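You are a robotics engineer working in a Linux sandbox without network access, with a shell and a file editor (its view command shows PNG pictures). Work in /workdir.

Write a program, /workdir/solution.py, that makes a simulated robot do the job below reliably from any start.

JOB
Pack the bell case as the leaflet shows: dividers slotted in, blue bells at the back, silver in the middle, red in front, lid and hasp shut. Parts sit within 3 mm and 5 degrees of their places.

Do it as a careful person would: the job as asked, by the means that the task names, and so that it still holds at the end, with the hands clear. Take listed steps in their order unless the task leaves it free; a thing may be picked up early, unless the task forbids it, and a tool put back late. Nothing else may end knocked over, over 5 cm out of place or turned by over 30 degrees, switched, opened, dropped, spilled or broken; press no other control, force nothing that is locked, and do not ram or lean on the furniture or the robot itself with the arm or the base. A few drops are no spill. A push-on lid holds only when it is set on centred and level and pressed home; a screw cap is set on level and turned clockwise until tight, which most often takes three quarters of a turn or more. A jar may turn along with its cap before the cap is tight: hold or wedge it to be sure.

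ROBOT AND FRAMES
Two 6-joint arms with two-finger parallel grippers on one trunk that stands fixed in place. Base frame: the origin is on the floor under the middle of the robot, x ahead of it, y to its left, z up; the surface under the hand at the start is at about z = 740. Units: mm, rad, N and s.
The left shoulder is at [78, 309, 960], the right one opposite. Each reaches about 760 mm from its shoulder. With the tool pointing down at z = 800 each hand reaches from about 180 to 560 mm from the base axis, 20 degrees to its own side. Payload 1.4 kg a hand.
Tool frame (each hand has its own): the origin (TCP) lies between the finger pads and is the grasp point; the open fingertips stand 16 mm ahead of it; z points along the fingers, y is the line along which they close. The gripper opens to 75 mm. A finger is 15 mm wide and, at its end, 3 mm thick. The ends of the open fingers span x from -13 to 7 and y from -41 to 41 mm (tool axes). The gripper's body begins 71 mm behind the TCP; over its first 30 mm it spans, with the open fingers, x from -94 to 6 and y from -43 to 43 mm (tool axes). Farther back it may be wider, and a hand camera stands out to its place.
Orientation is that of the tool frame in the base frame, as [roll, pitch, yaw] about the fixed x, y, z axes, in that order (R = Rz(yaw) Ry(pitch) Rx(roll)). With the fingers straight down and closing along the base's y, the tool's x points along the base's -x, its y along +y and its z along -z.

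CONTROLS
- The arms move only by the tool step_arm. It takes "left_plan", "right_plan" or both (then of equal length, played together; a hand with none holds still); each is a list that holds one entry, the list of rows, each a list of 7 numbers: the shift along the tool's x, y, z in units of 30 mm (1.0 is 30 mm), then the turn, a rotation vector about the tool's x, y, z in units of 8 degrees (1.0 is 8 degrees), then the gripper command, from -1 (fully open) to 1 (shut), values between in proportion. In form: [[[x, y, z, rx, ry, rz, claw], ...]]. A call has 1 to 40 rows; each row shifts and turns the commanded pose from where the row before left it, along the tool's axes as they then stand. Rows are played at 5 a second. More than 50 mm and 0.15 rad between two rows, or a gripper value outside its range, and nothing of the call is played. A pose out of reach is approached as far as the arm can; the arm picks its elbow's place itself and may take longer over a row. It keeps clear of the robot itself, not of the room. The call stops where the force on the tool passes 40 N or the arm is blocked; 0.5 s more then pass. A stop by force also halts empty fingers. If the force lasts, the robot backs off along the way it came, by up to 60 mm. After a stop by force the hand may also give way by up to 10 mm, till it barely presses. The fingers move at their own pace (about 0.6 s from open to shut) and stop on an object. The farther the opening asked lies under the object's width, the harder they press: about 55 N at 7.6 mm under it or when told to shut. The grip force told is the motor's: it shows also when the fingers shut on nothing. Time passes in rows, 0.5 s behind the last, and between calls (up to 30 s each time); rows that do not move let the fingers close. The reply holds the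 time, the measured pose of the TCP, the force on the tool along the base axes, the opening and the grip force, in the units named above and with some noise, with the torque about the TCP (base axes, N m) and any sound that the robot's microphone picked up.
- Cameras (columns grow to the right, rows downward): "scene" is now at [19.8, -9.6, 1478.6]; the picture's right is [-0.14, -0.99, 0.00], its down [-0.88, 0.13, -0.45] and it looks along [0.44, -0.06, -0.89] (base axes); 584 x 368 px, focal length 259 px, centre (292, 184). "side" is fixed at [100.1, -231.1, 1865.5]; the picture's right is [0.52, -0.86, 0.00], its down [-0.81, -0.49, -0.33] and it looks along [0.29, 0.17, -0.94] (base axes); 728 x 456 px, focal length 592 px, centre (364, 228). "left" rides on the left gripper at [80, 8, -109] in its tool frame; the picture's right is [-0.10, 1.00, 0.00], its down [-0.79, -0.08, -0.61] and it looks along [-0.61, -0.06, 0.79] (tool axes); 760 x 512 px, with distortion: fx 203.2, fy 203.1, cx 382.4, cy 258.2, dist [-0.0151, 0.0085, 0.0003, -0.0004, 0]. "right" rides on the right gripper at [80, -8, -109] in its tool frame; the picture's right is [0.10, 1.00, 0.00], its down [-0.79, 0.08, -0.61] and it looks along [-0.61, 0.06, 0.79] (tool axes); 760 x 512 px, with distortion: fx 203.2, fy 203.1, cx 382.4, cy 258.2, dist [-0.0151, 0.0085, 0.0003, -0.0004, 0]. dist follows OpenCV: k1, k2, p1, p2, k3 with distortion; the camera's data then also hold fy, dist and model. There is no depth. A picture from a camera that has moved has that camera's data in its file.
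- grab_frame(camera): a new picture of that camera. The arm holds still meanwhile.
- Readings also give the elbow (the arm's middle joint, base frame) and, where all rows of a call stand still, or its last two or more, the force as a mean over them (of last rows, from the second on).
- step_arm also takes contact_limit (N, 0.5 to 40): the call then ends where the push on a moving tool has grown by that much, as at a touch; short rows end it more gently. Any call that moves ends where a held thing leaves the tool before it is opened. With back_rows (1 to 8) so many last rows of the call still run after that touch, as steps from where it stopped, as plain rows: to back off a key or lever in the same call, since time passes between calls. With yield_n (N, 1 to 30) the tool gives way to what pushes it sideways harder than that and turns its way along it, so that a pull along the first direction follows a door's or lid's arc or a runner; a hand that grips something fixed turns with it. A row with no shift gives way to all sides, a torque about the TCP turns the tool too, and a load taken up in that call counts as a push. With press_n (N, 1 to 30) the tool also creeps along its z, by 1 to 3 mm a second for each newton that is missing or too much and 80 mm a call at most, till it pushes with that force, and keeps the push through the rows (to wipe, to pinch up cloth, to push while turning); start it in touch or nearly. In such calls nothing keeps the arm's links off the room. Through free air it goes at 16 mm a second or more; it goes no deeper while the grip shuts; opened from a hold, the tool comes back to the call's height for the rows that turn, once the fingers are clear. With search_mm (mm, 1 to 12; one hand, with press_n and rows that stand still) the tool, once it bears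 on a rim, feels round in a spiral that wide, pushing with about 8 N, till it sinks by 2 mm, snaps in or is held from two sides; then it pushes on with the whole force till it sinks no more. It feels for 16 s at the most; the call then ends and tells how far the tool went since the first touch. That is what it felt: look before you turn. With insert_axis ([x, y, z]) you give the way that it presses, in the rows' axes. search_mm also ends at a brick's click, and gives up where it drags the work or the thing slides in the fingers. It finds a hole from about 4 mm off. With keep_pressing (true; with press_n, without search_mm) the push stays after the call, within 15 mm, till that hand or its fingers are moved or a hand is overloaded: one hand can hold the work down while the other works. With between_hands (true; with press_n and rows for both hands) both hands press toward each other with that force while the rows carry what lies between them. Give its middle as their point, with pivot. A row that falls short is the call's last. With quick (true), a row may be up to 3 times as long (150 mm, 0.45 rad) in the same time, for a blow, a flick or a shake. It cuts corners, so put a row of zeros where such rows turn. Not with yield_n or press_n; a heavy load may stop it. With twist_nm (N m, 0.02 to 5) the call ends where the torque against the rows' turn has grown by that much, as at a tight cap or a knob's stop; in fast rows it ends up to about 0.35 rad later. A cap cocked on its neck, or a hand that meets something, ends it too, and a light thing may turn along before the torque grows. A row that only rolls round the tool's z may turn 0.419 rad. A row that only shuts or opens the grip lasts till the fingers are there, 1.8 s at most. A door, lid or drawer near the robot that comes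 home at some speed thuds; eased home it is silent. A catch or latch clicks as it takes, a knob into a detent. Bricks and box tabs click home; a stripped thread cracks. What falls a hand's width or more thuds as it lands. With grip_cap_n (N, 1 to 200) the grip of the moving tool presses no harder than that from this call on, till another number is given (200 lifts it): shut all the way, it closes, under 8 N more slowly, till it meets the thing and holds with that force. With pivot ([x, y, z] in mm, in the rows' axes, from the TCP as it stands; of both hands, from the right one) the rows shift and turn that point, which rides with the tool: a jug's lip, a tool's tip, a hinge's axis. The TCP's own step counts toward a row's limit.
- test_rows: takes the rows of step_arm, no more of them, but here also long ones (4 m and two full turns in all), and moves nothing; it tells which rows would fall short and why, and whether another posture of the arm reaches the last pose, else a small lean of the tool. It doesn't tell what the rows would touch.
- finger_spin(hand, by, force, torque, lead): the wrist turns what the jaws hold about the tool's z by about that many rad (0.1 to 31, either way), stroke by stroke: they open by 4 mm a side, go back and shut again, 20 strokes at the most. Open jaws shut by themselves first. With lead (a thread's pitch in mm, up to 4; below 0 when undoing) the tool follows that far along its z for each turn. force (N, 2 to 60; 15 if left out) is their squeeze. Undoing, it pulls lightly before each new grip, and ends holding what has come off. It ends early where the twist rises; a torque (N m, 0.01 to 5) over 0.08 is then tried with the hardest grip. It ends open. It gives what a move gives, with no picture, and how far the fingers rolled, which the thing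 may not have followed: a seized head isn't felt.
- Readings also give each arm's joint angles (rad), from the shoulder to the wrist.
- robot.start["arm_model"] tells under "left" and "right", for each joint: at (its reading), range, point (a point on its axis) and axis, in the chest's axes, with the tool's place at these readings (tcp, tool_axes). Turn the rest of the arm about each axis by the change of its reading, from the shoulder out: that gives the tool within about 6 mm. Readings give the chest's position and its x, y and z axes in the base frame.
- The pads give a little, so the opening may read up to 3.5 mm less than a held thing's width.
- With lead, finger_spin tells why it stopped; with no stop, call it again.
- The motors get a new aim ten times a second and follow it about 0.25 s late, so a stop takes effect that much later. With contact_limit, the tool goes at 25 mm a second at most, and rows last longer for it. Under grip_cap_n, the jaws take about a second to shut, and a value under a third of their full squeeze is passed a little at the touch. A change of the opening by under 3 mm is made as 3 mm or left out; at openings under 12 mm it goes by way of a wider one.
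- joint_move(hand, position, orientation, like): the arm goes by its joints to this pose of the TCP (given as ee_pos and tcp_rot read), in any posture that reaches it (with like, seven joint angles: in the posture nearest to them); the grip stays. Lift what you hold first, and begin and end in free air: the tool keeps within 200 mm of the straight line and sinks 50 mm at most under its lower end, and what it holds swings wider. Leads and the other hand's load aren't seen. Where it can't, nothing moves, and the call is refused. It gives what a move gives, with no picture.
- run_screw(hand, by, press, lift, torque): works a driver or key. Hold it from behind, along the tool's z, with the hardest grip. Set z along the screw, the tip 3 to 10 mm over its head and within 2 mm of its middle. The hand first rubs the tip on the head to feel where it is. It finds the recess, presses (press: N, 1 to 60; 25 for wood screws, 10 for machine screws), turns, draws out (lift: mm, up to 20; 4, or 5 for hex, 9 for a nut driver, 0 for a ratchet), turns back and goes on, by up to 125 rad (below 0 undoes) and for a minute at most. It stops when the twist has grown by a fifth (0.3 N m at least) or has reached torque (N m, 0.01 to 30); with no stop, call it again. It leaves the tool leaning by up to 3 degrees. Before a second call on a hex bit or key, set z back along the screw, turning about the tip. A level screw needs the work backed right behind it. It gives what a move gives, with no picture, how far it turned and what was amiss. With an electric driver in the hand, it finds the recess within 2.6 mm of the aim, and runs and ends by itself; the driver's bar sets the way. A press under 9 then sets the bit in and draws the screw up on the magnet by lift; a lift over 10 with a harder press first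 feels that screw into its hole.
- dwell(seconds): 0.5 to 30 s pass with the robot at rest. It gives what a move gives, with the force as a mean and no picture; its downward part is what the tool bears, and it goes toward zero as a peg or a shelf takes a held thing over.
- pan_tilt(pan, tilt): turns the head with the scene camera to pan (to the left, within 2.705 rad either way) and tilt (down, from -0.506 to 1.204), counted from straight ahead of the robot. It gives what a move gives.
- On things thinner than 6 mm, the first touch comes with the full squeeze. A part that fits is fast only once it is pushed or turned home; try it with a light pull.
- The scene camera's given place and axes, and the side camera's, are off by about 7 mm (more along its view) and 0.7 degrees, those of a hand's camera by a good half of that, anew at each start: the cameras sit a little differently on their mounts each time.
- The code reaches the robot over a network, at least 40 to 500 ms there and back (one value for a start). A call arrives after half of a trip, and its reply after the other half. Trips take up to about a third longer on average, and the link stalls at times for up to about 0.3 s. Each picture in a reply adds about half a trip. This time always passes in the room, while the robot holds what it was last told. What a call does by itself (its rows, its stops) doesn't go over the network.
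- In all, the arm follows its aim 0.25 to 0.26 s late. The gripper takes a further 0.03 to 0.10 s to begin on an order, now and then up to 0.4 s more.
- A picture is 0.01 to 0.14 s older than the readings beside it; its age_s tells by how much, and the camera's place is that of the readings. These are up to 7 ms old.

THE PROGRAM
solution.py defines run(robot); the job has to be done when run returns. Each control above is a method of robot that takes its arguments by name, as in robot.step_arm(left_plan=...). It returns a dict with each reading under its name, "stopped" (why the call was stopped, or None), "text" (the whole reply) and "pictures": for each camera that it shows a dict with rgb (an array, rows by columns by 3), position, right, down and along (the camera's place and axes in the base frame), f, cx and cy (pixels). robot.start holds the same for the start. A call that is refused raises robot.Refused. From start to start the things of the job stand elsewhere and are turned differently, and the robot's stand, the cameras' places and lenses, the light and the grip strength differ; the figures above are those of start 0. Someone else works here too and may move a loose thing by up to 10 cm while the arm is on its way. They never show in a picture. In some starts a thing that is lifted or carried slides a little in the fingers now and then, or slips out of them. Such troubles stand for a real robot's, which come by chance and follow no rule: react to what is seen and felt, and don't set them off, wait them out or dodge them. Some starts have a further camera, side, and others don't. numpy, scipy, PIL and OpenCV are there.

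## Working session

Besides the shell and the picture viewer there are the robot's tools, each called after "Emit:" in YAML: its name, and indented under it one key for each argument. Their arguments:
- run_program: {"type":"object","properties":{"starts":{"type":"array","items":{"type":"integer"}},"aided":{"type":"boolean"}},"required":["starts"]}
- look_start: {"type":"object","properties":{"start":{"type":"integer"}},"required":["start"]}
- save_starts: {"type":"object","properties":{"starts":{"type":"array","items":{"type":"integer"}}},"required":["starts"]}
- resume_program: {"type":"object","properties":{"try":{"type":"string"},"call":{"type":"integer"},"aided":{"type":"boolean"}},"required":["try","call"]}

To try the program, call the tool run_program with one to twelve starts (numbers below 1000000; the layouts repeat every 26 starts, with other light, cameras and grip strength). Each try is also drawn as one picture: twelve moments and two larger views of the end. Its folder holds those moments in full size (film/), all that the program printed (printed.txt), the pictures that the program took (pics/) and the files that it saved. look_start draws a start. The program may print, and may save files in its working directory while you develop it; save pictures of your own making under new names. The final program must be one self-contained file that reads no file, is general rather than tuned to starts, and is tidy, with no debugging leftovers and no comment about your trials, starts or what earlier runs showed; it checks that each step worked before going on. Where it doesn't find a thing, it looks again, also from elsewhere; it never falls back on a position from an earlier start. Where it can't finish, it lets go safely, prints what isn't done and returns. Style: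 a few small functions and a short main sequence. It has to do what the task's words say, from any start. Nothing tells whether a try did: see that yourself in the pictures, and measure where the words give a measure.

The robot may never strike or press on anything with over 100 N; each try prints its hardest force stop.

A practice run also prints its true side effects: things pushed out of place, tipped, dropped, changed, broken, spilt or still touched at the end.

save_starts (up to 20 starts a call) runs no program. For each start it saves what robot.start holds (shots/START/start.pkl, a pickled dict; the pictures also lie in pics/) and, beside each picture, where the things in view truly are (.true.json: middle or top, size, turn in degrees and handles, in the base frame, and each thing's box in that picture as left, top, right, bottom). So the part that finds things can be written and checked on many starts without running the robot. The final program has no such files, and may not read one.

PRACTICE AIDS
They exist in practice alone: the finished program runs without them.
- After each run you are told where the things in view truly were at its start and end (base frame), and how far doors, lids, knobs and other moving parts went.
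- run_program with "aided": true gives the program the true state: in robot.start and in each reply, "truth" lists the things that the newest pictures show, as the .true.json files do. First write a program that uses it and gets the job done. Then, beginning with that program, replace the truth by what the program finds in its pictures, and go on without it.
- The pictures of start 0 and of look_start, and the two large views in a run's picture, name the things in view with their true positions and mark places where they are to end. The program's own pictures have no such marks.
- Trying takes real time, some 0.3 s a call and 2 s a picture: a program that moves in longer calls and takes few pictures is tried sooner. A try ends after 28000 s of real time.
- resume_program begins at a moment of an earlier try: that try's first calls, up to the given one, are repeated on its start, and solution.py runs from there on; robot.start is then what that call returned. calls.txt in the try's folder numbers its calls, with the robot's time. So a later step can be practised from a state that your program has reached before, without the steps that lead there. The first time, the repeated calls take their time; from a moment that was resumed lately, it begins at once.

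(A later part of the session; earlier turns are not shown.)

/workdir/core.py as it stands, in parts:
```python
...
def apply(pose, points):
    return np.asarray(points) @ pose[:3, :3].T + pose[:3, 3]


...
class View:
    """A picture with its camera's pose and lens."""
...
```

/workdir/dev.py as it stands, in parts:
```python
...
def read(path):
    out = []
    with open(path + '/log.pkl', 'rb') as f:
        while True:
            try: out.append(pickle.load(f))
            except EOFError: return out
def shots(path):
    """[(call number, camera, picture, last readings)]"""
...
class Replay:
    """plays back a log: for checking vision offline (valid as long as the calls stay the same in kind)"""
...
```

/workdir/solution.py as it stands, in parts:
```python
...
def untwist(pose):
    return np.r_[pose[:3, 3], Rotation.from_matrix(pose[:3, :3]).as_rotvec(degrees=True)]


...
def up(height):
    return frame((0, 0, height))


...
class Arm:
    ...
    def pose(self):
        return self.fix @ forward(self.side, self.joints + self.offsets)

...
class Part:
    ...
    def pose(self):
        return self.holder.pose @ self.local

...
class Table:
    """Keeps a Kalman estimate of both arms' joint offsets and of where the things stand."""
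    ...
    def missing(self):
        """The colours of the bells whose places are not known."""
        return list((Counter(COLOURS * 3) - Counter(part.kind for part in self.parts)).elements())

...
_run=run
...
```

View /workdir/v/b.png

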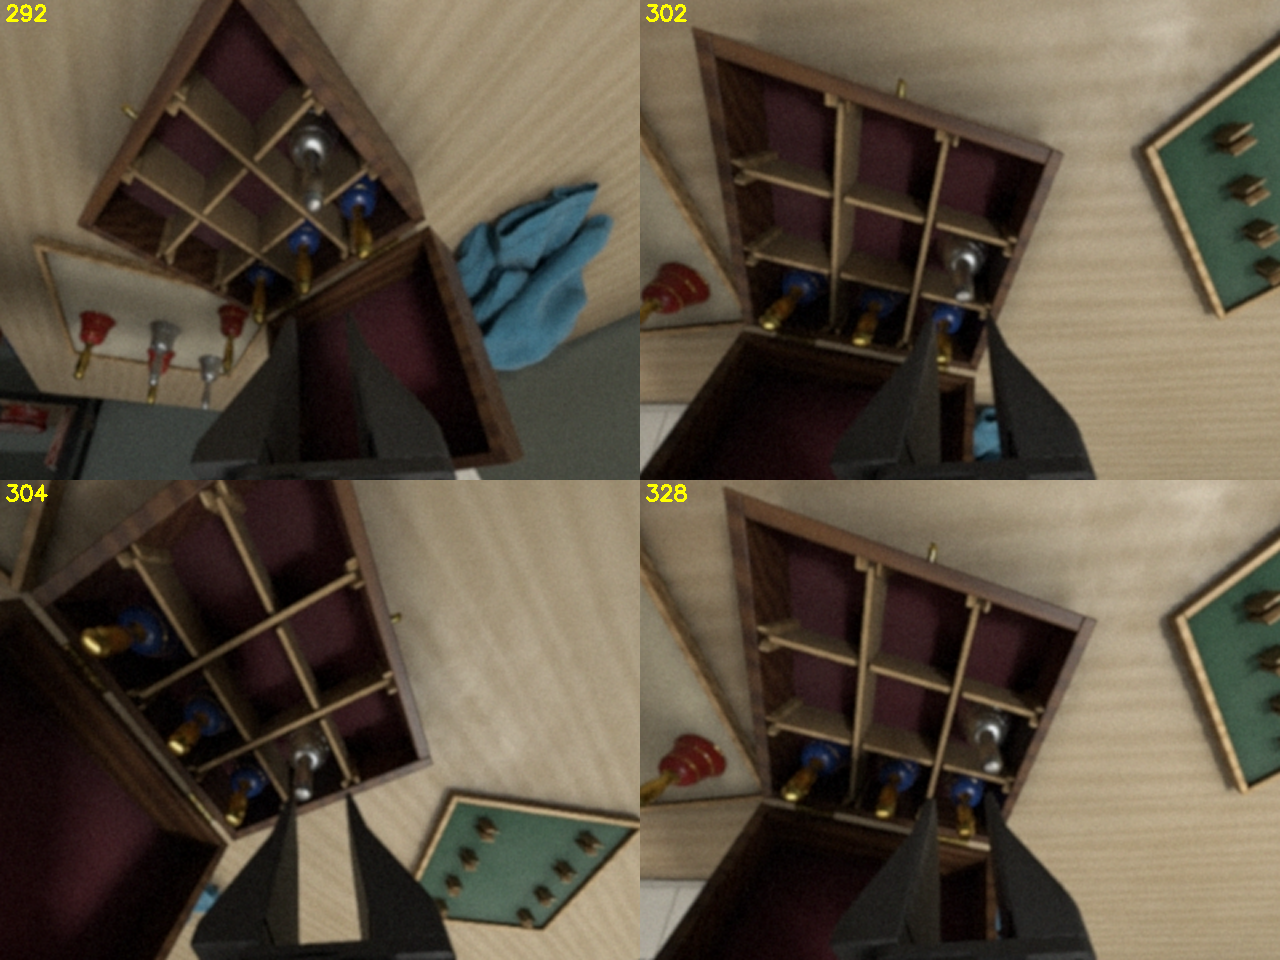

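```bash
cd /workdir && awk '$1>=222 && $1<=248' runs/037_start28/notes.txt | cut -c1-130; python3 ov.py runs/037_start28 231,233,239,241 240,90,520,330 2; python3 - <<'E'
import dev,numpy as np
L=dev.read('runs/037_start28')
for i in range(228,250):
    n,k,r=L[i]
    tb=[t for t in r.get('truth',[]) if t['name']=='blue souvenir bell']
    print(i,n,r.get('right_finger_gap'),r.get('right_ee_pos'),[(t['centre'],t['tilt']) for t in tb if t['centre'][2]>795 or t['centre'][1]<-100] if n=='grab_frame' else '')
E
```

```text
224 look right case 0.80 [-0.6 -1.2  0.2 -0.0  0.1  0.1] 2.43
224 measure blue 0.59 [ 0.5 -0.8  0.0  0.0  0.0  0.0]
224 put blue [ 0.5 -0.8  0.0  0.0  0.0  0.0] 1.89
224 plan right 2.56 -60 40
224 plan right 2.56 -60 40
224 travel right 3 24.70 15
228 look right tray 0.39 [-2.4 -0.7  3.0  0.8 -0.2  0.2] 22.22
228 measure blue 0.71 [ 0.5 -0.3  0.0  0.0  0.0  0.0]
230 measure blue 0.66 [ 0.0  0.1 -0.2  0.0  0.0  0.0]
234 grip 11.20 [-0.2 -0.3  0.0  0.3  0.0  0.2]
235 travel right 3 9.64 7.64
239 look right case 0.71 [-0.8 -1.7  1.3  0.4  0.3  0.0] 9.68
239 measure blue 0.25 [ 0.3  0.0 -1.9  0.1 -0.1  0.0]
241 look right case 0.78 [-0.3 -1.3  1.0  0.3  0.2  0.0] 5.44
241 measure blue 0.28 [-0.2 -0.1  0.3 -0.1 -0.0  0.0]
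248 TROUBLE stopped in row 5 (right hand): the held thing left the tool; the commanded pose is now the measured one
228 grab_frame None None [([459.0, -286.0, 788.0], 0)]
229 step_arm 24.4 [459.9, -287.6, 850.9] 
230 grab_frame None None [([459.0, -286.0, 788.0], 0)]
231 step_arm 24.4 [460.5, -287.5, 824.5] 
232 step_arm 24.4 [460.1, -287.9, 819.3] 
233 step_arm 24.4 [460.6, -287.9, 817.3] 
234 step_arm 11.2 [460.2, -288.4, 817.1] 
235 step_arm 10.6 [459.9, -287.3, 909.9] 
236 step_arm 10.6 [420.5, -287.2, 914.5] 
237 step_arm 10.6 [455.3, -76.0, 914.1] 
238 step_arm 10.6 [494.3, -77.5, 914.7] 
239 grab_frame None None [([491.0, -78.0, 867.0], 2)]
240 step_arm 10.6 [496.0, -77.9, 877.8] 
241 grab_frame None None [([492.0, -79.0, 830.0], 2)]
242 step_arm 10.6 [495.4, -78.1, 870.2] 
243 step_arm 10.6 [498.6, -78.5, 838.6] 
244 step_arm 10.6 [504.6, -78.4, 839.1] 
245 step_arm 10.4 [509.9, -76.1, 839.3] 
246 step_arm 10.4 [506.1, -77.2, 838.6] 
247 step_arm 10.3 [500.6, -75.7, 837.7] 
248 step_arm 0.0 [471.1, -81.6, 802.0] 
249 step_arm 0.0 [471.1, -81.6, 802.0] 
```

View /workdir/v/a.png

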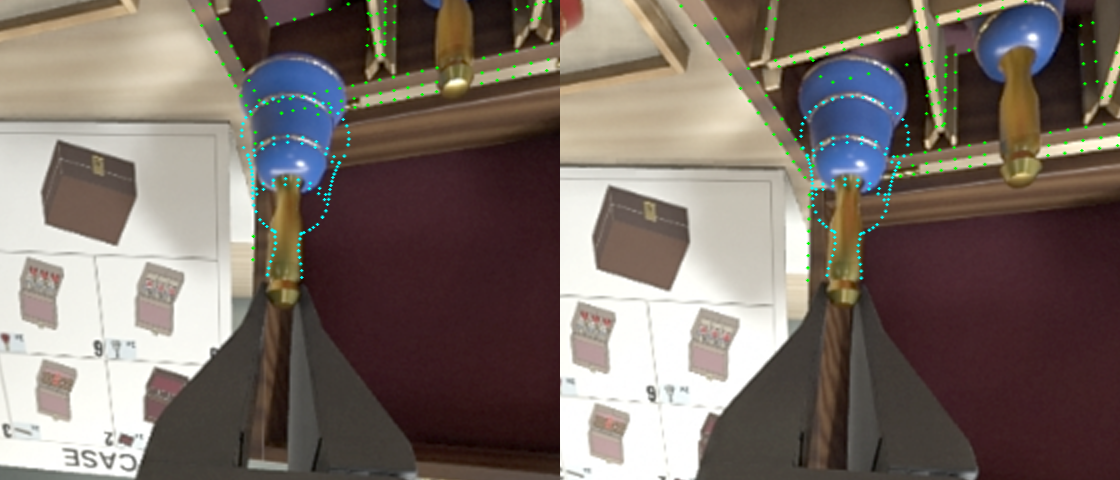

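```bash
cd /workdir && cat > st1.py <<'E'
import glob,re,sys,numpy as np,collections
for d in sorted(glob.glob('runs/029*')+glob.glob('runs/031*')+glob.glob('runs/037*')):
    L=[l.split() for l in open(d+'/notes.txt')]; S=collections.defaultdict(list); sl=[]; state=None; cal=[]; lk=[]
    for i,l in enumerate(L):
        if l[1]=='calibrate': cal.append(float(l[2]))
        if l[1]=='look' and l[3]=='case': lk.append(float(l[4]))
        if l[1]=='grip': state=0
        if l[1]=='measure' and l[2] in('blue','silver','red'):
            v=[float(x) for x in re.findall(r'-?\d+\.\d+',' '.join(l[3:]))]
            if i+1<len(L) and L[i+1][1]=='put': S[l[2][0]+'put'].append(v[0]); state=None
            elif state==0:
                S[l[2][0]+'hand'].append(v[0]); state=1
                if abs(v[3])>2 or v[0]<0.36 or abs(v[5])>4: sl.append((l[0],l[2][0],v[0],v[1],v[3],v[5]))
            elif state is None: S[l[2][0]+'tray'].append(v[0])
    print(d[5:],'cal',cal,'case %.2f'%np.median(lk),' '.join('%s %d/%d/%d'%(c,*[100*min(S[c+k] or [0]) for k in('tray','hand','put')]) for c in 'bsr'),sl)
E
python3 st1.py | cut -c1-250
```

```text
029_start0 cal [0.82, 0.84] case 0.71 b 25/57/42 s 32/57/53 r 33/69/49 []
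029_start10 cal [0.8, 0.87] case 0.67 b 0/0/0 s 0/0/0 r 0/0/0 []
029_start13 cal [0.75, 0.59, 0.67, 0.8] case 0.61 b 0/57/41 s 28/46/36 r 28/55/36 []
029_start17 cal [0.61, 0.63, 0.81, 0.8] case 0.64 b 0/0/0 s 0/0/0 r 0/0/0 []
029_start19 cal [0.55, 0.46, 0.72, 0.8] case 0.69 b 0/0/0 s 0/0/0 r 0/0/0 []
029_start9 cal [0.62, 0.51, 0.78, 0.82] case 0.75 b 0/0/0 s 0/0/0 r 0/0/0 []
031_start10 cal [0.8, 0.88] case 0.70 b 0/60/54 s 31/54/44 r 37/66/43 [('184', 'b', 0.61, -0.0, -2.3, -0.6), ('251', 's', 0.61, 0.7, -2.2, -3.0)]
031_start11 cal [0.74, 0.63, 0.64, 0.87] case 0.71 b 0/54/57 s 39/55/45 r 36/67/52 [('155', 'b', 0.54, -0.5, 2.1, -0.1)]
031_start14 cal [0.8, 0.79] case 0.74 b 28/61/54 s 33/66/48 r 31/71/53 []
031_start17 cal [0.62, 0.62, 0.82, 0.79] case 0.69 b 0/61/45 s 38/55/45 r 31/52/43 []
031_start19 cal [0.55, 0.45, 0.72, 0.8] case 0.69 b 0/59/55 s 40/57/44 r 38/56/45 []
031_start9 cal [0.63, 0.52, 0.78, 0.82] case 0.74 b 0/60/56 s 45/55/52 r 39/68/50 []
037_start15 cal [0.61, 0.64, 0.72, 0.87] case 0.70 b 65/59/55 s 45/60/54 r 67/69/50 []
037_start18 cal [0.71, 0.7, 0.71, 0.83] case 0.70 b 65/69/59 s 51/57/45 r 69/67/54 [('236', 'b', 0.69, 0.4, 0.4, -5.1)]
037_start22 cal [0.74, 0.63, 0.6, 0.81] case 0.63 b 56/61/48 s 31/50/43 r 54/49/35 []
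037_start23 cal [0.63, 0.48, 0.68, 0.86] case 0.62 b 56/53/45 s 30/41/33 r 52/51/35 []
037_start25 cal [0.76, 0.61, 0.73, 0.87] case 0.70 b 56/65/56 s 34/33/42 r 55/59/37 [('391', 's', 0.33, 3.7, 0.0, 0.0)]
037_start28 cal [0.77, 0.64, 0.7, 0.86] case 0.71 b 66/25/56 s 0/0/0 r 0/0/0 [('239', 'b', 0.25, 0.3, -1.9, -0.1)]
037_start29 cal [0.62, 0.52, 0.73, 0.76, 0.76, 0.63] case 0.55 b 54/46/42 s 38/41/0 r 0/0/0 []
037_start42 cal [0.76, 0.66, 0.73, 0.83] case 0.69 b 64/62/52 s 40/56/45 r 65/65/45 []
037_start46 cal [0.76, 0.62, 0.7, 0.84] case 0.68 b 63/59/50 s 36/56/42 r 61/62/41 []
037_start47 cal [0.75, 0.57, 0.8, 0.87] case 0.71 b 68/65/54 s 45/62/55 r 70/65/45 []
```

```bash
cd /workdir && cat > st2.py <<'E'
import pickle,glob,core,dev,numpy as np
from core import *
def sharp(p):
    v=View(p); g=v.image.mean(2); 
    def grad(im): return np.hypot(cv2.Sobel(im,cv2.CV_32F,1,0),cv2.Sobel(im,cv2.CV_32F,0,1))/8
    a,b=grad(g),grad(cv2.GaussianBlur(g,(0,0),2))
    raw=np.asarray(p['rgb'],np.float32).mean(2)
    return np.percentile(a,99.5)/np.percentile(b,99.5), np.median(np.abs(raw-cv2.medianBlur(raw,3))[:200])*1.5, np.median(g)
for d in sorted(glob.glob('runs/031*')+glob.glob('runs/037*')):
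    S=dev.shots(d); o=d[5:]
    for c in('left','right'):
        r=np.array([sharp(p) for i,cc,p,_ in S if cc==c][:24:2]); o+=' | %s %.2f+-%.2f n%.1f g%.0f'%(c,r[:,0].mean(),r[:,0].std(),r[:,1].mean(),r[:,2].mean())
    print(o,flush=True)
E
python3 st2.py; grep -h -B1 " bell silver" runs/037_start{29,23,22,25,28}/notes.txt | grep colour | awk '{printf "(%s %s) ",$3,$4}'; echo; grep -h -B1 " confirm " runs/037_start29/notes.txt | grep -v "^--" | paste - - | cut -c1-140 | head -24
```

```text
031_start10 | left 2.09+-0.15 n1.0 g98 | right 1.92+-0.03 n0.5 g108
031_start11 | left 1.95+-0.08 n0.5 g81 | right 2.08+-0.06 n0.5 g93
031_start14 | left 1.72+-0.05 n0.5 g73 | right 2.24+-0.05 n0.5 g89
031_start17 | left 1.90+-0.10 n0.5 g57 | right 2.23+-0.07 n0.5 g99
031_start19 | left 1.99+-0.11 n0.5 g86 | right 2.06+-0.07 n0.5 g94
031_start9 | left 2.07+-0.13 n0.5 g94 | right 2.15+-0.04 n1.5 g117
037_start15 | left 1.94+-0.12 n1.4 g97 | right 2.11+-0.03 n0.5 g99
037_start18 | left 2.07+-0.11 n0.5 g70 | right 2.27+-0.05 n0.5 g89
037_start22 | left 1.67+-0.06 n0.1 g73 | right 1.91+-0.07 n0.7 g75
037_start23 | left 2.06+-0.15 n1.0 g76 | right 1.76+-0.05 n0.5 g75
037_start25 | left 2.02+-0.06 n0.5 g58 | right 1.90+-0.04 n0.5 g93
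037_start28 | left 2.10+-0.12 n0.5 g66 | right 2.09+-0.06 n0.5 g106
037_start29 | left 1.68+-0.06 n1.0 g68 | right 2.07+-0.07 n0.5 g77
037_start42 | left 2.07+-0.13 n0.5 g64 | right 2.06+-0.06 n1.0 g101
037_start46 | left 2.04+-0.11 n1.5 g73 | right 1.91+-0.05 n0.5 g84
037_start47 | left 2.08+-0.14 n0.5 g82 | right 2.19+-0.06 n1.0 g89
(0.10 0.22) (0.06 0.24) (0.07 0.11) (-0.08 -0.05) (-0.09 0.22) (0.12 0.13) (0.10 0.21) (0.06 0.23) (-0.07 0.22) (-0.31 0.12) (-0.12 -0.00) (0.12 0.13) (0.12 0.13) (0.12 0.12) (-0.36 -0.31) (0.08 0.18) (0.05 0.12) (-0.07 0.20) (0.20 0.21) (-0.10 -0.01) (-0.09 -0.07) (0.04 0.14) (0.04 0.12) (-0.06 0.19) (-0.03 0.01) (-0.17 0.20) (-0.04 0.20) (0.07 0.19) (0.05 0.09) (0.04 0.19) (-0.12 0.20) (-0.07 0.13) (-0.08 -0.04) (0.08 0.19) (0.04 0.09) (0.00 0.17) (-0.04 0.00) (-0.19 0.10) (-0.07 0.02) (0.05 0.11) (0.05 0.20) (0.18 0.20) (-0.20 0.01) (-0.06 0.02) (0.11 0.11) (0.02 0.20) (0.11 0.12) (0.10 0.11) (0.06 0.17) (0.02 0.09) (0.02 0.18) (-0.16 0.19) (-0.09 -0.07) (-0.11 -0.08) (0.06 0.16) (0.04 0.08) (0.03 0.20) (-0.11 -0.07) (0.18 0.19) (-0.18 0.19) (-0.11 -0.08) (0.07 0.10) (0.09 0.10) (0.06 0.17) (0.01 0.19) (0.04 0.08) (-0.11 -0.07) (-0.19 0.19) (-0.11 -0.08) (0.09 0.10) (-0.14 -0.07) (-0.15 -0.07) (0.07 0.19) (0.02 0.08) (0.04 0.19) (-0.11 -0.07) (-0.20 0.19) (-0.11 -0.08) (0.07 0.10) (-0.15 -0.07) (-0.08 0.02) 
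308 colour -0.30 0.09 149	308 confirm silver [37.2 21.6 25.2] [432.5 178.8 790.3] 19.40 True
318 colour -0.44 -0.08 203	318 confirm red [30.0 27.1 19.6] [503.2  90.4 801.0] 106.55 True
326 colour -0.30 -0.09 161	326 confirm silver [37.2 31.8 33.6] [448.1 182.1 787.6] 9.08 True
334 colour -0.30 -0.16 141	334 confirm silver [38.3 35.2 24.9] [444.1 172.3 788.4] 2.59 True
340 colour -0.28 0.18 170	340 confirm silver [36.4 34.5 24.7] [432.5 177.4 790.7] 18.85 True
344 colour -0.24 0.11 165	344 confirm silver [20.6 18.6] [439.5 188.8 798.0] 35.55 True
352 colour -0.30 0.12 254	352 confirm silver [25.3 30.7 26.1] [453.0 182.8 787.2] 3.97 True
358 colour -0.26 0.13 297	358 confirm silver [22.9 26.7 26.1] [451.0 183.2 794.6] 5.74 True
364 colour -0.27 -0.07 214	364 confirm silver [21.6 12.5] [373.3  57.3 806.4] 124.07 True
375 colour -0.29 -0.08 17	375 confirm silver [42.7  8.4 19.0] [515.1  88.8 797.3] 51.10 True
381 colour -0.42 -0.05 75	381 confirm silver [50.6 46.6  0.0] [516.9 127.5 799.8] 49.80 True
387 colour -0.26 -0.03 53	387 confirm silver [37.7 30.6 54.8] [490.6  48.5 789.3] 38.98 True
396 colour -0.14 -0.00 324	396 confirm silver [23.1 18.8 20.9] [369.2 334.2 749.8] 88.81 True
398 colour -0.15 0.40 108	398 confirm silver [18.3] [394.5 356.6 783.9] 16.90 True
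400 colour 0.18 0.39 108	400 confirm silver [19.1] [444.7 366.0 755.3] 102.90 True
413 colour -0.21 -0.03 137	413 confirm silver [23.2 25.1 17.5] [353.8  83.2 792.2] 16.11 True
423 colour -0.41 -0.11 324	423 confirm silver [33.9 26.8 35.5] [398.7 146.8 800.9] 119.77 False
433 colour -0.43 -0.09 301	433 confirm red [29.1 15.1 41.5] [379.7 103.6 798.1] 117.65 False
440 colour -0.17 0.41 108	440 confirm silver [20.0] [439.7 531.7 755.1] 115.38 True
445 colour -0.05 0.11 108	445 confirm silver [14.3] [ 495.7 -241.4  759.3] 110.73 True
451 colour -0.14 0.09 216	451 confirm silver [23.0 14.3] [447.1 -13.8 766.9] 115.10 True
455 colour 0.05 0.12 108	455 confirm silver [18.1] [430.9 -39.2 757.6] 111.12 True
461 colour -0.11 0.05 324	461 confirm silver [25.1 18.7 22.1] [387.8 -13.2 761.1] 96.75 True
467 colour -0.14 0.03 216	467 confirm silver [22.1 15.8] [456.5 -13.8 766.7] 113.51 True
```

```bash
cd /workdir && for s in 47 23 22 15 42 46; do echo "== $s"; grep " hasp \| push\| lid " runs/037_start$s/notes.txt | cut -c1-120; done; cat > t11.py <<'E'
"""in-hand bell: narrow against wide search, in replay"""
import sys,dev,numpy as np,importlib.util,io,contextlib
for d in sys.argv[1:]:
    sp=importlib.util.spec_from_file_location('sol',d+'/solution.py'); S=importlib.util.module_from_spec(sp); sp.loader.exec_module(S)
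    R=dev.Replay(d); R._last={'text':'','left_force':0,'right_force':0}; om=S.Table.measure; out=[]
    def measure(tb,view,arm,part,spread,*a):
        if part.is_bell and part.holder is arm and spread[0]==2:
            held=part.local; res=[]
            q=om(tb,view,arm,part,(2,0.3,7,0.3,3,0),200); res.append((q,S.untwist(S.inv(S.up(-70)@S.inv(S.up(-70)@held@S.up(70))@S.up(0))@S.np.eye(4))*0+S.untwist(S.inv(held@S.up(70))@part.local@S.up(70))))
            fits=[]
            for slid in (0,7,14,21):
                part.local=held@S.up(-slid); fits.append((om(tb,view,arm,part,(2,0.3,2.5,0.3,3,0)),S.untwist(S.inv(held@S.up(70))@part.local@S.up(70))))
            res.append(max(fits,key=lambda f:f[0])); part.local=held
            q=om(tb,view,arm,part,spread,*a); res.append((q,S.untwist(S.inv(held@S.up(70))@part.local@S.up(70))))
            out.append('%3d %s '%(R.n,part.kind[0])+' | '.join('%.2f %5.1f %5.1f %5.1f'%(q,x[0],x[2],x[4]) for q,x in res)+'  '+str([int(f[0]*100) for f in fits]))
            if d.endswith('28') and R.n>238 or d.endswith('29') and R.n>282: raise IndexError
            return q
        return om(tb,view,arm,part,spread,*a)
    S.Table.measure=measure
    def note(*w):
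        if w[0]=='lid': raise IndexError
    S.note=note
    try:
        with contextlib.redirect_stdout(io.StringIO()): S._run(R)
    except IndexError: pass
    print(d); print('\n'.join(out),flush=True)
E
(python3 t11.py runs/037_start28 runs/037_start29 > /tmp/a.txt 2>&1 &  python3 t11.py runs/037_start25 > /tmp/b.txt 2>&1; wait); cat /tmp/a.txt /tmp/b.txt
```

```text
== 47
453 lid 24 -0.80 25.90 False [-2.0  1.4  4.7]
455 push 24 right
462 hasp 75.87 0.66 [ 2.0 -0.3  0.1] [24.9 25.3 25.2 30.0 64.1 64.6 65.6 34.8]
463 pushed the right arm fell short [-0.8 -0.7  2.8] [-124.1    0.2   53.8]
465 hasp 65.23 0.65 [0.3 0.4 0.0] [23.4 23.9 24.1 64.3 64.8 65.3 64.5 64.6]
466 pushed the right arm fell short [0.4 4.3 0.4] [-126.4   -0.3   54.6]
468 hasp 3.70 0.73 [-0.6  1.5  0.8] [72.6 72.5 72.3  9.2  4.9  1.8  1.1  0.0]
469 pushed None [-6.7 -3.0  1.7] [-88.8   2.0  27.0]
471 hasp 2.03 0.72 [-0.6  1.3  0.7] [71.6 71.1 34.2 11.8  8.6  2.9  2.0  2.5]
== 23
522 lid 24 -0.20 26.00 False [-2.6  0.1  5.4]
525 push 36 left
527 hasp 78.59 0.59 [1.0 0.6 0.2] [26.9 27.3 27.9 23.9 59.0 59.3 59.1 54.9]
528 pushed None [-5.6 -0.9  3.3] [-90.8  -1.9  26.4]
530 hasp 0.84 0.77 [ 0.3 -1.0  1.5] [77.0 77.5 71.4 21.0 18.6 12.2 12.1  8.0]
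== 22
466 lid 24 -0.20 25.90 True [-2.6  1.0  3.1]
469 push 42 left
471 hasp 78.57 0.41 [-0.1  0.5 -0.3] [19.1 20.6 20.1 16.9 16.5 41.5 41.5 37.3]
472 pushed None [-4.7  2.5  3.7] [-90.9  -3.4  25.9]
474 hasp 2.00 0.60 [-0.0  0.1  0.1] [59.9 60.0 60.4 11.9  7.7  9.0  7.6  5.9]
== 15
436 lid 24 -0.80 25.90 False [-4.6  1.2  5.9]
439 push 42 left
441 hasp 78.50 0.59 [2.0 1.3 0.9] [28.7 28.6 28.8 12.3 58.5 56.4 58.4 32.0]
442 pushed None [-8.5  0.9  5.9] [-88.9  -1.2  25.6]
444 hasp 0.48 0.69 [ 0.0 -0.0  0.3] [68.5 68.6 68.7 14.3 15.6 17.8 17.4  8.3]
== 42
534 lid 28 -0.20 25.90 False [-3.2  1.5  3.5]
537 push 42 left
539 hasp 79.97 0.65 [1.9 0.7 0.7] [16.0 11.8 12.7 18.3 64.9 64.9 64.2 63.3]
540 pushed None [-3.1 -0.5  2.0] [-89.7  -1.9  26.5]
542 hasp -1.55 0.75 [ 0.1 -1.4  1.4] [69.3 74.6 68.9 13.1 12.0 13.4  9.0  5.0]
== 46
501 lid 24 -0.20 25.90 False [-2.3  2.9  4.4]
506 push 30 left
508 hasp 78.40 0.50 [1.4 0.6 0.5] [21.3 21.6 19.5 22.2 49.1 49.5 49.7 45.2]
509 pushed None [-6.3  2.9  5.1] [-91.7  -0.3  26.7]
511 hasp 0.24 0.62 [-0.2 -0.2  0.1] [61.8 61.8 39.8  8.9 10.4 10.9  6.3 13.6]
runs/037_start28
166 b 0.68  -0.2  -0.6  -0.8 | 0.68   0.2  -0.9  -0.8 | 0.68  -0.1  -0.5  -0.7  [68, 68, 25, 26]
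203 b 0.68   0.7   0.1  -0.4 | 0.68   1.1  -0.2  -0.4 | 0.68   0.8   0.1  -0.4  [67, 68, 27, 26]
239 b 0.26   1.4  -3.1  -0.4 | 0.63   1.1 -19.7  -0.2 | 0.25   0.3  -1.9  -0.1  [25, 27, 62, 62]
runs/037_start29
176 b 0.52   0.4   0.6  -0.6 | 0.52   0.4   0.5  -0.7 | 0.52   0.5   0.5  -0.6  [52, 51, 17, 18]
218 b 0.46   1.0   0.1  -1.3 | 0.47   1.8  -0.4  -1.3 | 0.47   1.1   0.2  -1.1  [46, 46, 18, 15]
246 b 0.59  -0.8  -0.5  -1.1 | 0.59  -0.8  -0.5  -1.1 | 0.59  -0.8  -0.5  -0.9  [59, 58, 24, 24]
283 s 0.41   0.3   0.4  -0.2 | 0.41   0.3   0.3  -0.2 | 0.41   0.5   0.2  -0.1  [40, 40, 15, 13]
runs/037_start25
177 b 0.66   0.1   1.1   0.2 | 0.66   0.6   0.7   0.2 | 0.65   0.1   1.0   0.2  [65, 65, 25, 21]
210 b 0.65   0.1   0.5  -0.4 | 0.65   0.1   0.5  -0.4 | 0.65   0.2   0.4  -0.4  [64, 64, 23, 22]
261 b 0.65  -2.2   0.8  -0.7 | 0.65  -2.2   0.8  -0.7 | 0.65  -2.1   0.8  -0.6  [64, 63, 22, 22]
316 s 0.62   0.6  -1.6  -0.2 | 0.63   1.1  -2.0  -0.2 | 0.63   0.4  -1.5  -0.2  [62, 62, 19, 20]
400 s 0.57  -0.6  -0.7  -0.2 | 0.57  -0.6  -0.6  -0.2 | 0.57  -0.7  -0.6  -0.2  [56, 56, 24, 24]
438 s 0.52   1.5  -2.1   0.5 | 0.53   1.3  -1.8   0.5 | 0.52   1.1  -1.6   0.4  [52, 51, 22, 21]
480 r 0.64   1.1  -1.4   0.4 | 0.65   1.7  -1.9   0.5 | 0.64   0.9  -1.2   0.3  [64, 64, 20, 21]
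527 r 0.63  -1.0   0.1  -0.1 | 0.63  -1.0   0.1  -0.1 | 0.63  -1.0   0.1  -0.0  [62, 61, 28, 31]
562 r 0.59  -0.4  -0.8  -1.6 | 0.59  -0.5  -0.7  -1.6 | 0.59  -0.4  -0.7  -1.4  [58, 57, 25, 24]
```

```bash
cd /workdir && python3 - <<'E'
import dev,numpy as np,glob
L=dev.read('runs/037_start22')
for i in (464,465,466):
    n,k,r=L[i]; print(i,n,len(k.get('left_plan',[[]])[0]),r['text'][:330].replace('\n',' | '))
for d in sorted(glob.glob('runs/031*')+glob.glob('runs/037*')):
    o=[]
    for i,(n,k,r) in enumerate(dev.read(d)):
        t=r.get('text','')
        for w in ('thud','click','crack'):
            if w in t: o.append((i,w))
    print(d[5:],o,[l.split()[0] for l in open(d+'/notes.txt') if ' lid ' in l])
E
```

```text
464 step_arm 6 clock: 702.1 | left_ee_pos: [548.5, -27.8, 1004.1] | left_tcp_rot: [-3.133, 1.028, 3.105] | left_force: [-2.9, 1.2, -0.7] | left_mean force: [-1.54, 1.24, 0.11] | left_wrist_torque: [-0.04, -0.07, 0.06] | left_finger_gap: 25.9 | left_grip_force: 10.2 | left_joint angles: [0.717, 0.644, 0.0, 1.159, 0.422, 2.131, 0.393] | left_elbow: [194.9, 183.2,
465 step_arm 40 clock: 710.8 | left_ee_pos: [292.0, -15.9, 822.8] | left_tcp_rot: [-3.138, 0.417, 3.108] | left_force: [-2.3, 0.8, 0.0] | left_wrist_torque: [0.03, 0.01, 0.01] | left_finger_gap: 25.9 | left_grip_force: 10.9 | left_joint angles: [0.993, 0.476, 0.0, 1.878, 0.536, 1.908, 0.918] | left_elbow: [136.9, 182.0, 1195.0] | right_ee_pos: [261.3, -483.4, 95
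466 step_arm 12 clock: 713.8 | left_ee_pos: [290.9, -16.3, 805.6] | left_tcp_rot: [-3.136, 0.382, 3.108] | left_force: [-2.6, 1.0, 3.1] | left_mean force: [-2.67, 0.6, 4.13] | left_wrist_torque: [0.09, -0.06, 0.09] | left_finger_gap: 25.9 | left_grip_force: 10.0 | left_joint angles: [0.983, 0.522, 0.0, 1.881, 0.504, 1.876, 0.913] | left_elbow: [144.1, 174.2, 118
031_start10 [] ['425']
031_start11 [] ['408']
031_start14 [] ['500']
031_start17 [] ['431']
031_start19 [] ['490']
031_start9 [] ['492']
037_start15 [] ['436']
037_start18 [] ['497']
037_start22 [(466, 'thud')] ['466']
037_start23 [] ['522']
037_start25 [] ['599']
037_start28 [] []
037_start29 [] []
037_start42 [] ['534']
037_start46 [] ['501']
037_start47 [] ['453']
```

```bash
cd /workdir && python3 - <<'E'
import dev,numpy as np,glob
L=dev.read('runs/037_start22')
n,k,r=L[466]; print(r['text'][-420:]); p=np.array(k['left_plan'][0]); print((p[:,:3]*30).round(1).tolist()); print((np.array(L[465][1]['left_plan'][0])[-14:,:3]*30).round(1).tolist())
E
```

```text
, 1.23, -0.54]
right_wrist_torque: [0.02, -0.04, -0.01]
right_finger_gap: 24.1
right_grip_force: 0.1
right_joint angles: [-0.663, 0.063, 0.0, 1.836, 1.168, 1.532, -0.667]
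right_elbow: [89.0, -323.1, 1223.1]
left joints allow a turn about the tool's z of: [3.142, -1.047]
chest position: [-0.0, -0.2, 960.0]
chest axes: [[1.0, 0.0, 0.0001], [0.0, 1.0, 0.0], [-0.0001, 0.0, 1.0]]
head pan, tilt: [0.099, 1.079]
heard: thud
[[1.1, 0.0, 1.9], [1.1, 0.0, 1.9], [1.0, 0.0, 1.9], [1.0, 0.0, 1.9], [1.0, 0.0, 1.9], [0.9, 0.0, 2.0], [0.9, 0.0, 2.0], [0.9, 0.0, 2.0], [0.9, 0.0, 2.0], [0.8, -0.0, 2.0], [0.0, 0.0, 0.0], [0.0, 0.0, 0.0]]
[[9.0, 0.2, 6.2], [8.5, 0.1, 6.8], [8.0, 0.1, 7.4], [7.2, 0.3, 8.0], [4.2, 0.4, 5.8], [1.2, 0.1, 1.8], [1.1, 0.2, 1.8], [1.1, 0.2, 1.8], [1.1, 0.2, 1.9], [1.0, 0.2, 1.9], [1.0, 0.2, 1.9], [0.9, 0.2, 1.9], [0.9, 0.2, 2.0], [1.1, 0.1, 1.9]]
```

```bash
cd /workdir && cat > st3.py <<'E'
import dev,glob,numpy as np
from scipy.spatial.transform import Rotation as R
for d in sorted(glob.glob('runs/031*')+glob.glob('runs/037*')):
    L=dev.read(d); last=None; lag=np.zeros(3); out=[]
    for i,(n,k,r) in enumerate(L):
        ok=False
        if n=='step_arm':
            h='left' if 'left_plan' in k else 'right'; p=np.array(k[h+'_plan'][0])
            ok=len(p)>=3 and not p[:,3:6].any() and p[-2,:3].any() and not p[-1,:3].any()
            if ok:
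                lag=lag+R.from_euler('xyz',last[h+'_tcp_rot']).apply(p[:,:3].sum(0)*30)-(np.array(r[h+'_ee_pos'])-last[h+'_ee_pos']); out.append((round(float(np.linalg.norm(lag)),1),i))
        if not ok and n!='grab_frame': lag=np.zeros(3)
        if 'left_ee_pos' in r: last=r
    print(d[5:],len(out),sorted(out)[::-1][:5])
E
python3 st3.py
```

```text
031_start10 150 [(9.2, 195), (7.6, 196), (7.5, 281), (7.1, 194), (7.0, 392)]
031_start11 127 [(9.8, 249), (8.4, 248), (6.6, 250), (5.8, 368), (5.1, 246)]
031_start14 172 [(6.9, 110), (6.9, 101), (6.2, 298), (6.0, 105), (5.8, 115)]
031_start17 143 [(9.8, 287), (8.6, 223), (8.4, 321), (7.9, 292), (7.7, 224)]
031_start19 154 [(9.0, 365), (8.5, 455), (8.3, 358), (7.7, 366), (7.4, 364)]
031_start9 173 [(11.2, 260), (10.1, 266), (9.9, 259), (9.4, 272), (9.2, 267)]
037_start15 172 [(7.7, 245), (7.6, 307), (6.4, 246), (6.4, 203), (6.2, 44)]
037_start18 190 [(6.9, 190), (6.5, 191), (6.5, 189), (6.4, 300), (6.4, 37)]
037_start22 196 [(7.4, 295), (7.3, 188), (7.2, 187), (7.1, 294), (6.6, 185)]
037_start23 219 [(9.4, 443), (9.2, 169), (9.0, 167), (8.9, 170), (8.9, 166)]
037_start25 277 [(11.4, 173), (10.5, 172), (10.0, 495), (9.8, 171), (9.0, 503)]
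037_start28 96 [(55.3, 247), (42.4, 246), (28.2, 245), (24.5, 248), (12.3, 244)]
037_start29 105 [(8.2, 198), (7.9, 199), (7.7, 126), (7.4, 151), (7.1, 197)]
037_start42 245 [(11.7, 234), (11.2, 233), (10.8, 219), (10.1, 210), (9.8, 232)]
037_start46 225 [(9.2, 175), (8.4, 340), (7.7, 174), (7.5, 304), (7.2, 441)]
037_start47 181 [(7.6, 427), (7.4, 297), (7.3, 352), (6.9, 208), (6.7, 428)]
```

```bash
cd /workdir && cat > t12.py <<'E'
"""stores every confirm() of some runs with its three views, the table and the truth"""
import sys,dev,numpy as np,importlib.util,io,contextlib,pickle,os
for d in sys.argv[1:]:
    sp=importlib.util.spec_from_file_location('sol',d+'/solution.py'); S=importlib.util.module_from_spec(sp); sp.loader.exec_module(S)
    R=dev.Replay(d); R._last={'text':'','left_force':0,'right_force':0}; oc=S.confirm; op=S.peer; out=[]; views=[]
    def peer(tb,arm,*a):
        v=op(tb,arm,*a); views.append((R.n,v.pose.copy(),arm.pose.copy(),arm.gap)); return v
    def confirm(tb,arm,bell):
        views.clear(); p0=bell.pose.copy(); m=oc(tb,arm,bell)
        tr=[(t['name'].split()[0],t['centre'],t['tilt']) for n,*_ in views for t in R.L[n][2].get('truth',[]) if t['name'].endswith('souvenir bell')]
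        out.append(dict(n=R.n,p0=p0,pose=bell.pose.copy(),kind=bell.kind,m=m,views=list(views),state=tb.state.copy(),tint=arm.tint,arm=arm.name,missing=tb.missing(),parts=[(p.kind,getattr(p.holder,'name','top'),p.local.copy()) for p in tb.parts],truth=tr)); return m
    S.confirm=confirm; S.peer=peer; S.note=lambda *w:None
    try:
        with contextlib.redirect_stdout(io.StringIO()): S._run(R)
    except Exception as e: print(type(e),e,R.n)
    pickle.dump(out,open('conf_'+os.path.basename(d)+'.pkl','wb')); print(d,len(out),flush=True)
E
grep -c confirm runs/03[2-7]*/notes.txt; (timeout 560 python3 t12.py runs/037_start28 runs/035_start17 > /tmp/a.txt 2>&1 & timeout 560 python3 t12.py runs/037_start29 runs/036_start17 > /tmp/b.txt 2>&1; wait); cat /tmp/a.txt /tmp/b.txt
```

```text
runs/032_start9/notes.txt:0
runs/033_start14/notes.txt:0
runs/035_start17/notes.txt:12
runs/036_start17/notes.txt:36
runs/037_start15/notes.txt:0
runs/037_start18/notes.txt:0
runs/037_start22/notes.txt:0
runs/037_start23/notes.txt:0
runs/037_start25/notes.txt:4
runs/037_start28/notes.txt:107
runs/037_start29/notes.txt:26
runs/037_start42/notes.txt:0
runs/037_start46/notes.txt:0
runs/037_start47/notes.txt:0
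<class 'KeyError'> 'right' 362
runs/037_start29 10
<class 'TypeError'> cannot unpack non-iterable NoneType object 497
runs/036_start17 36
```

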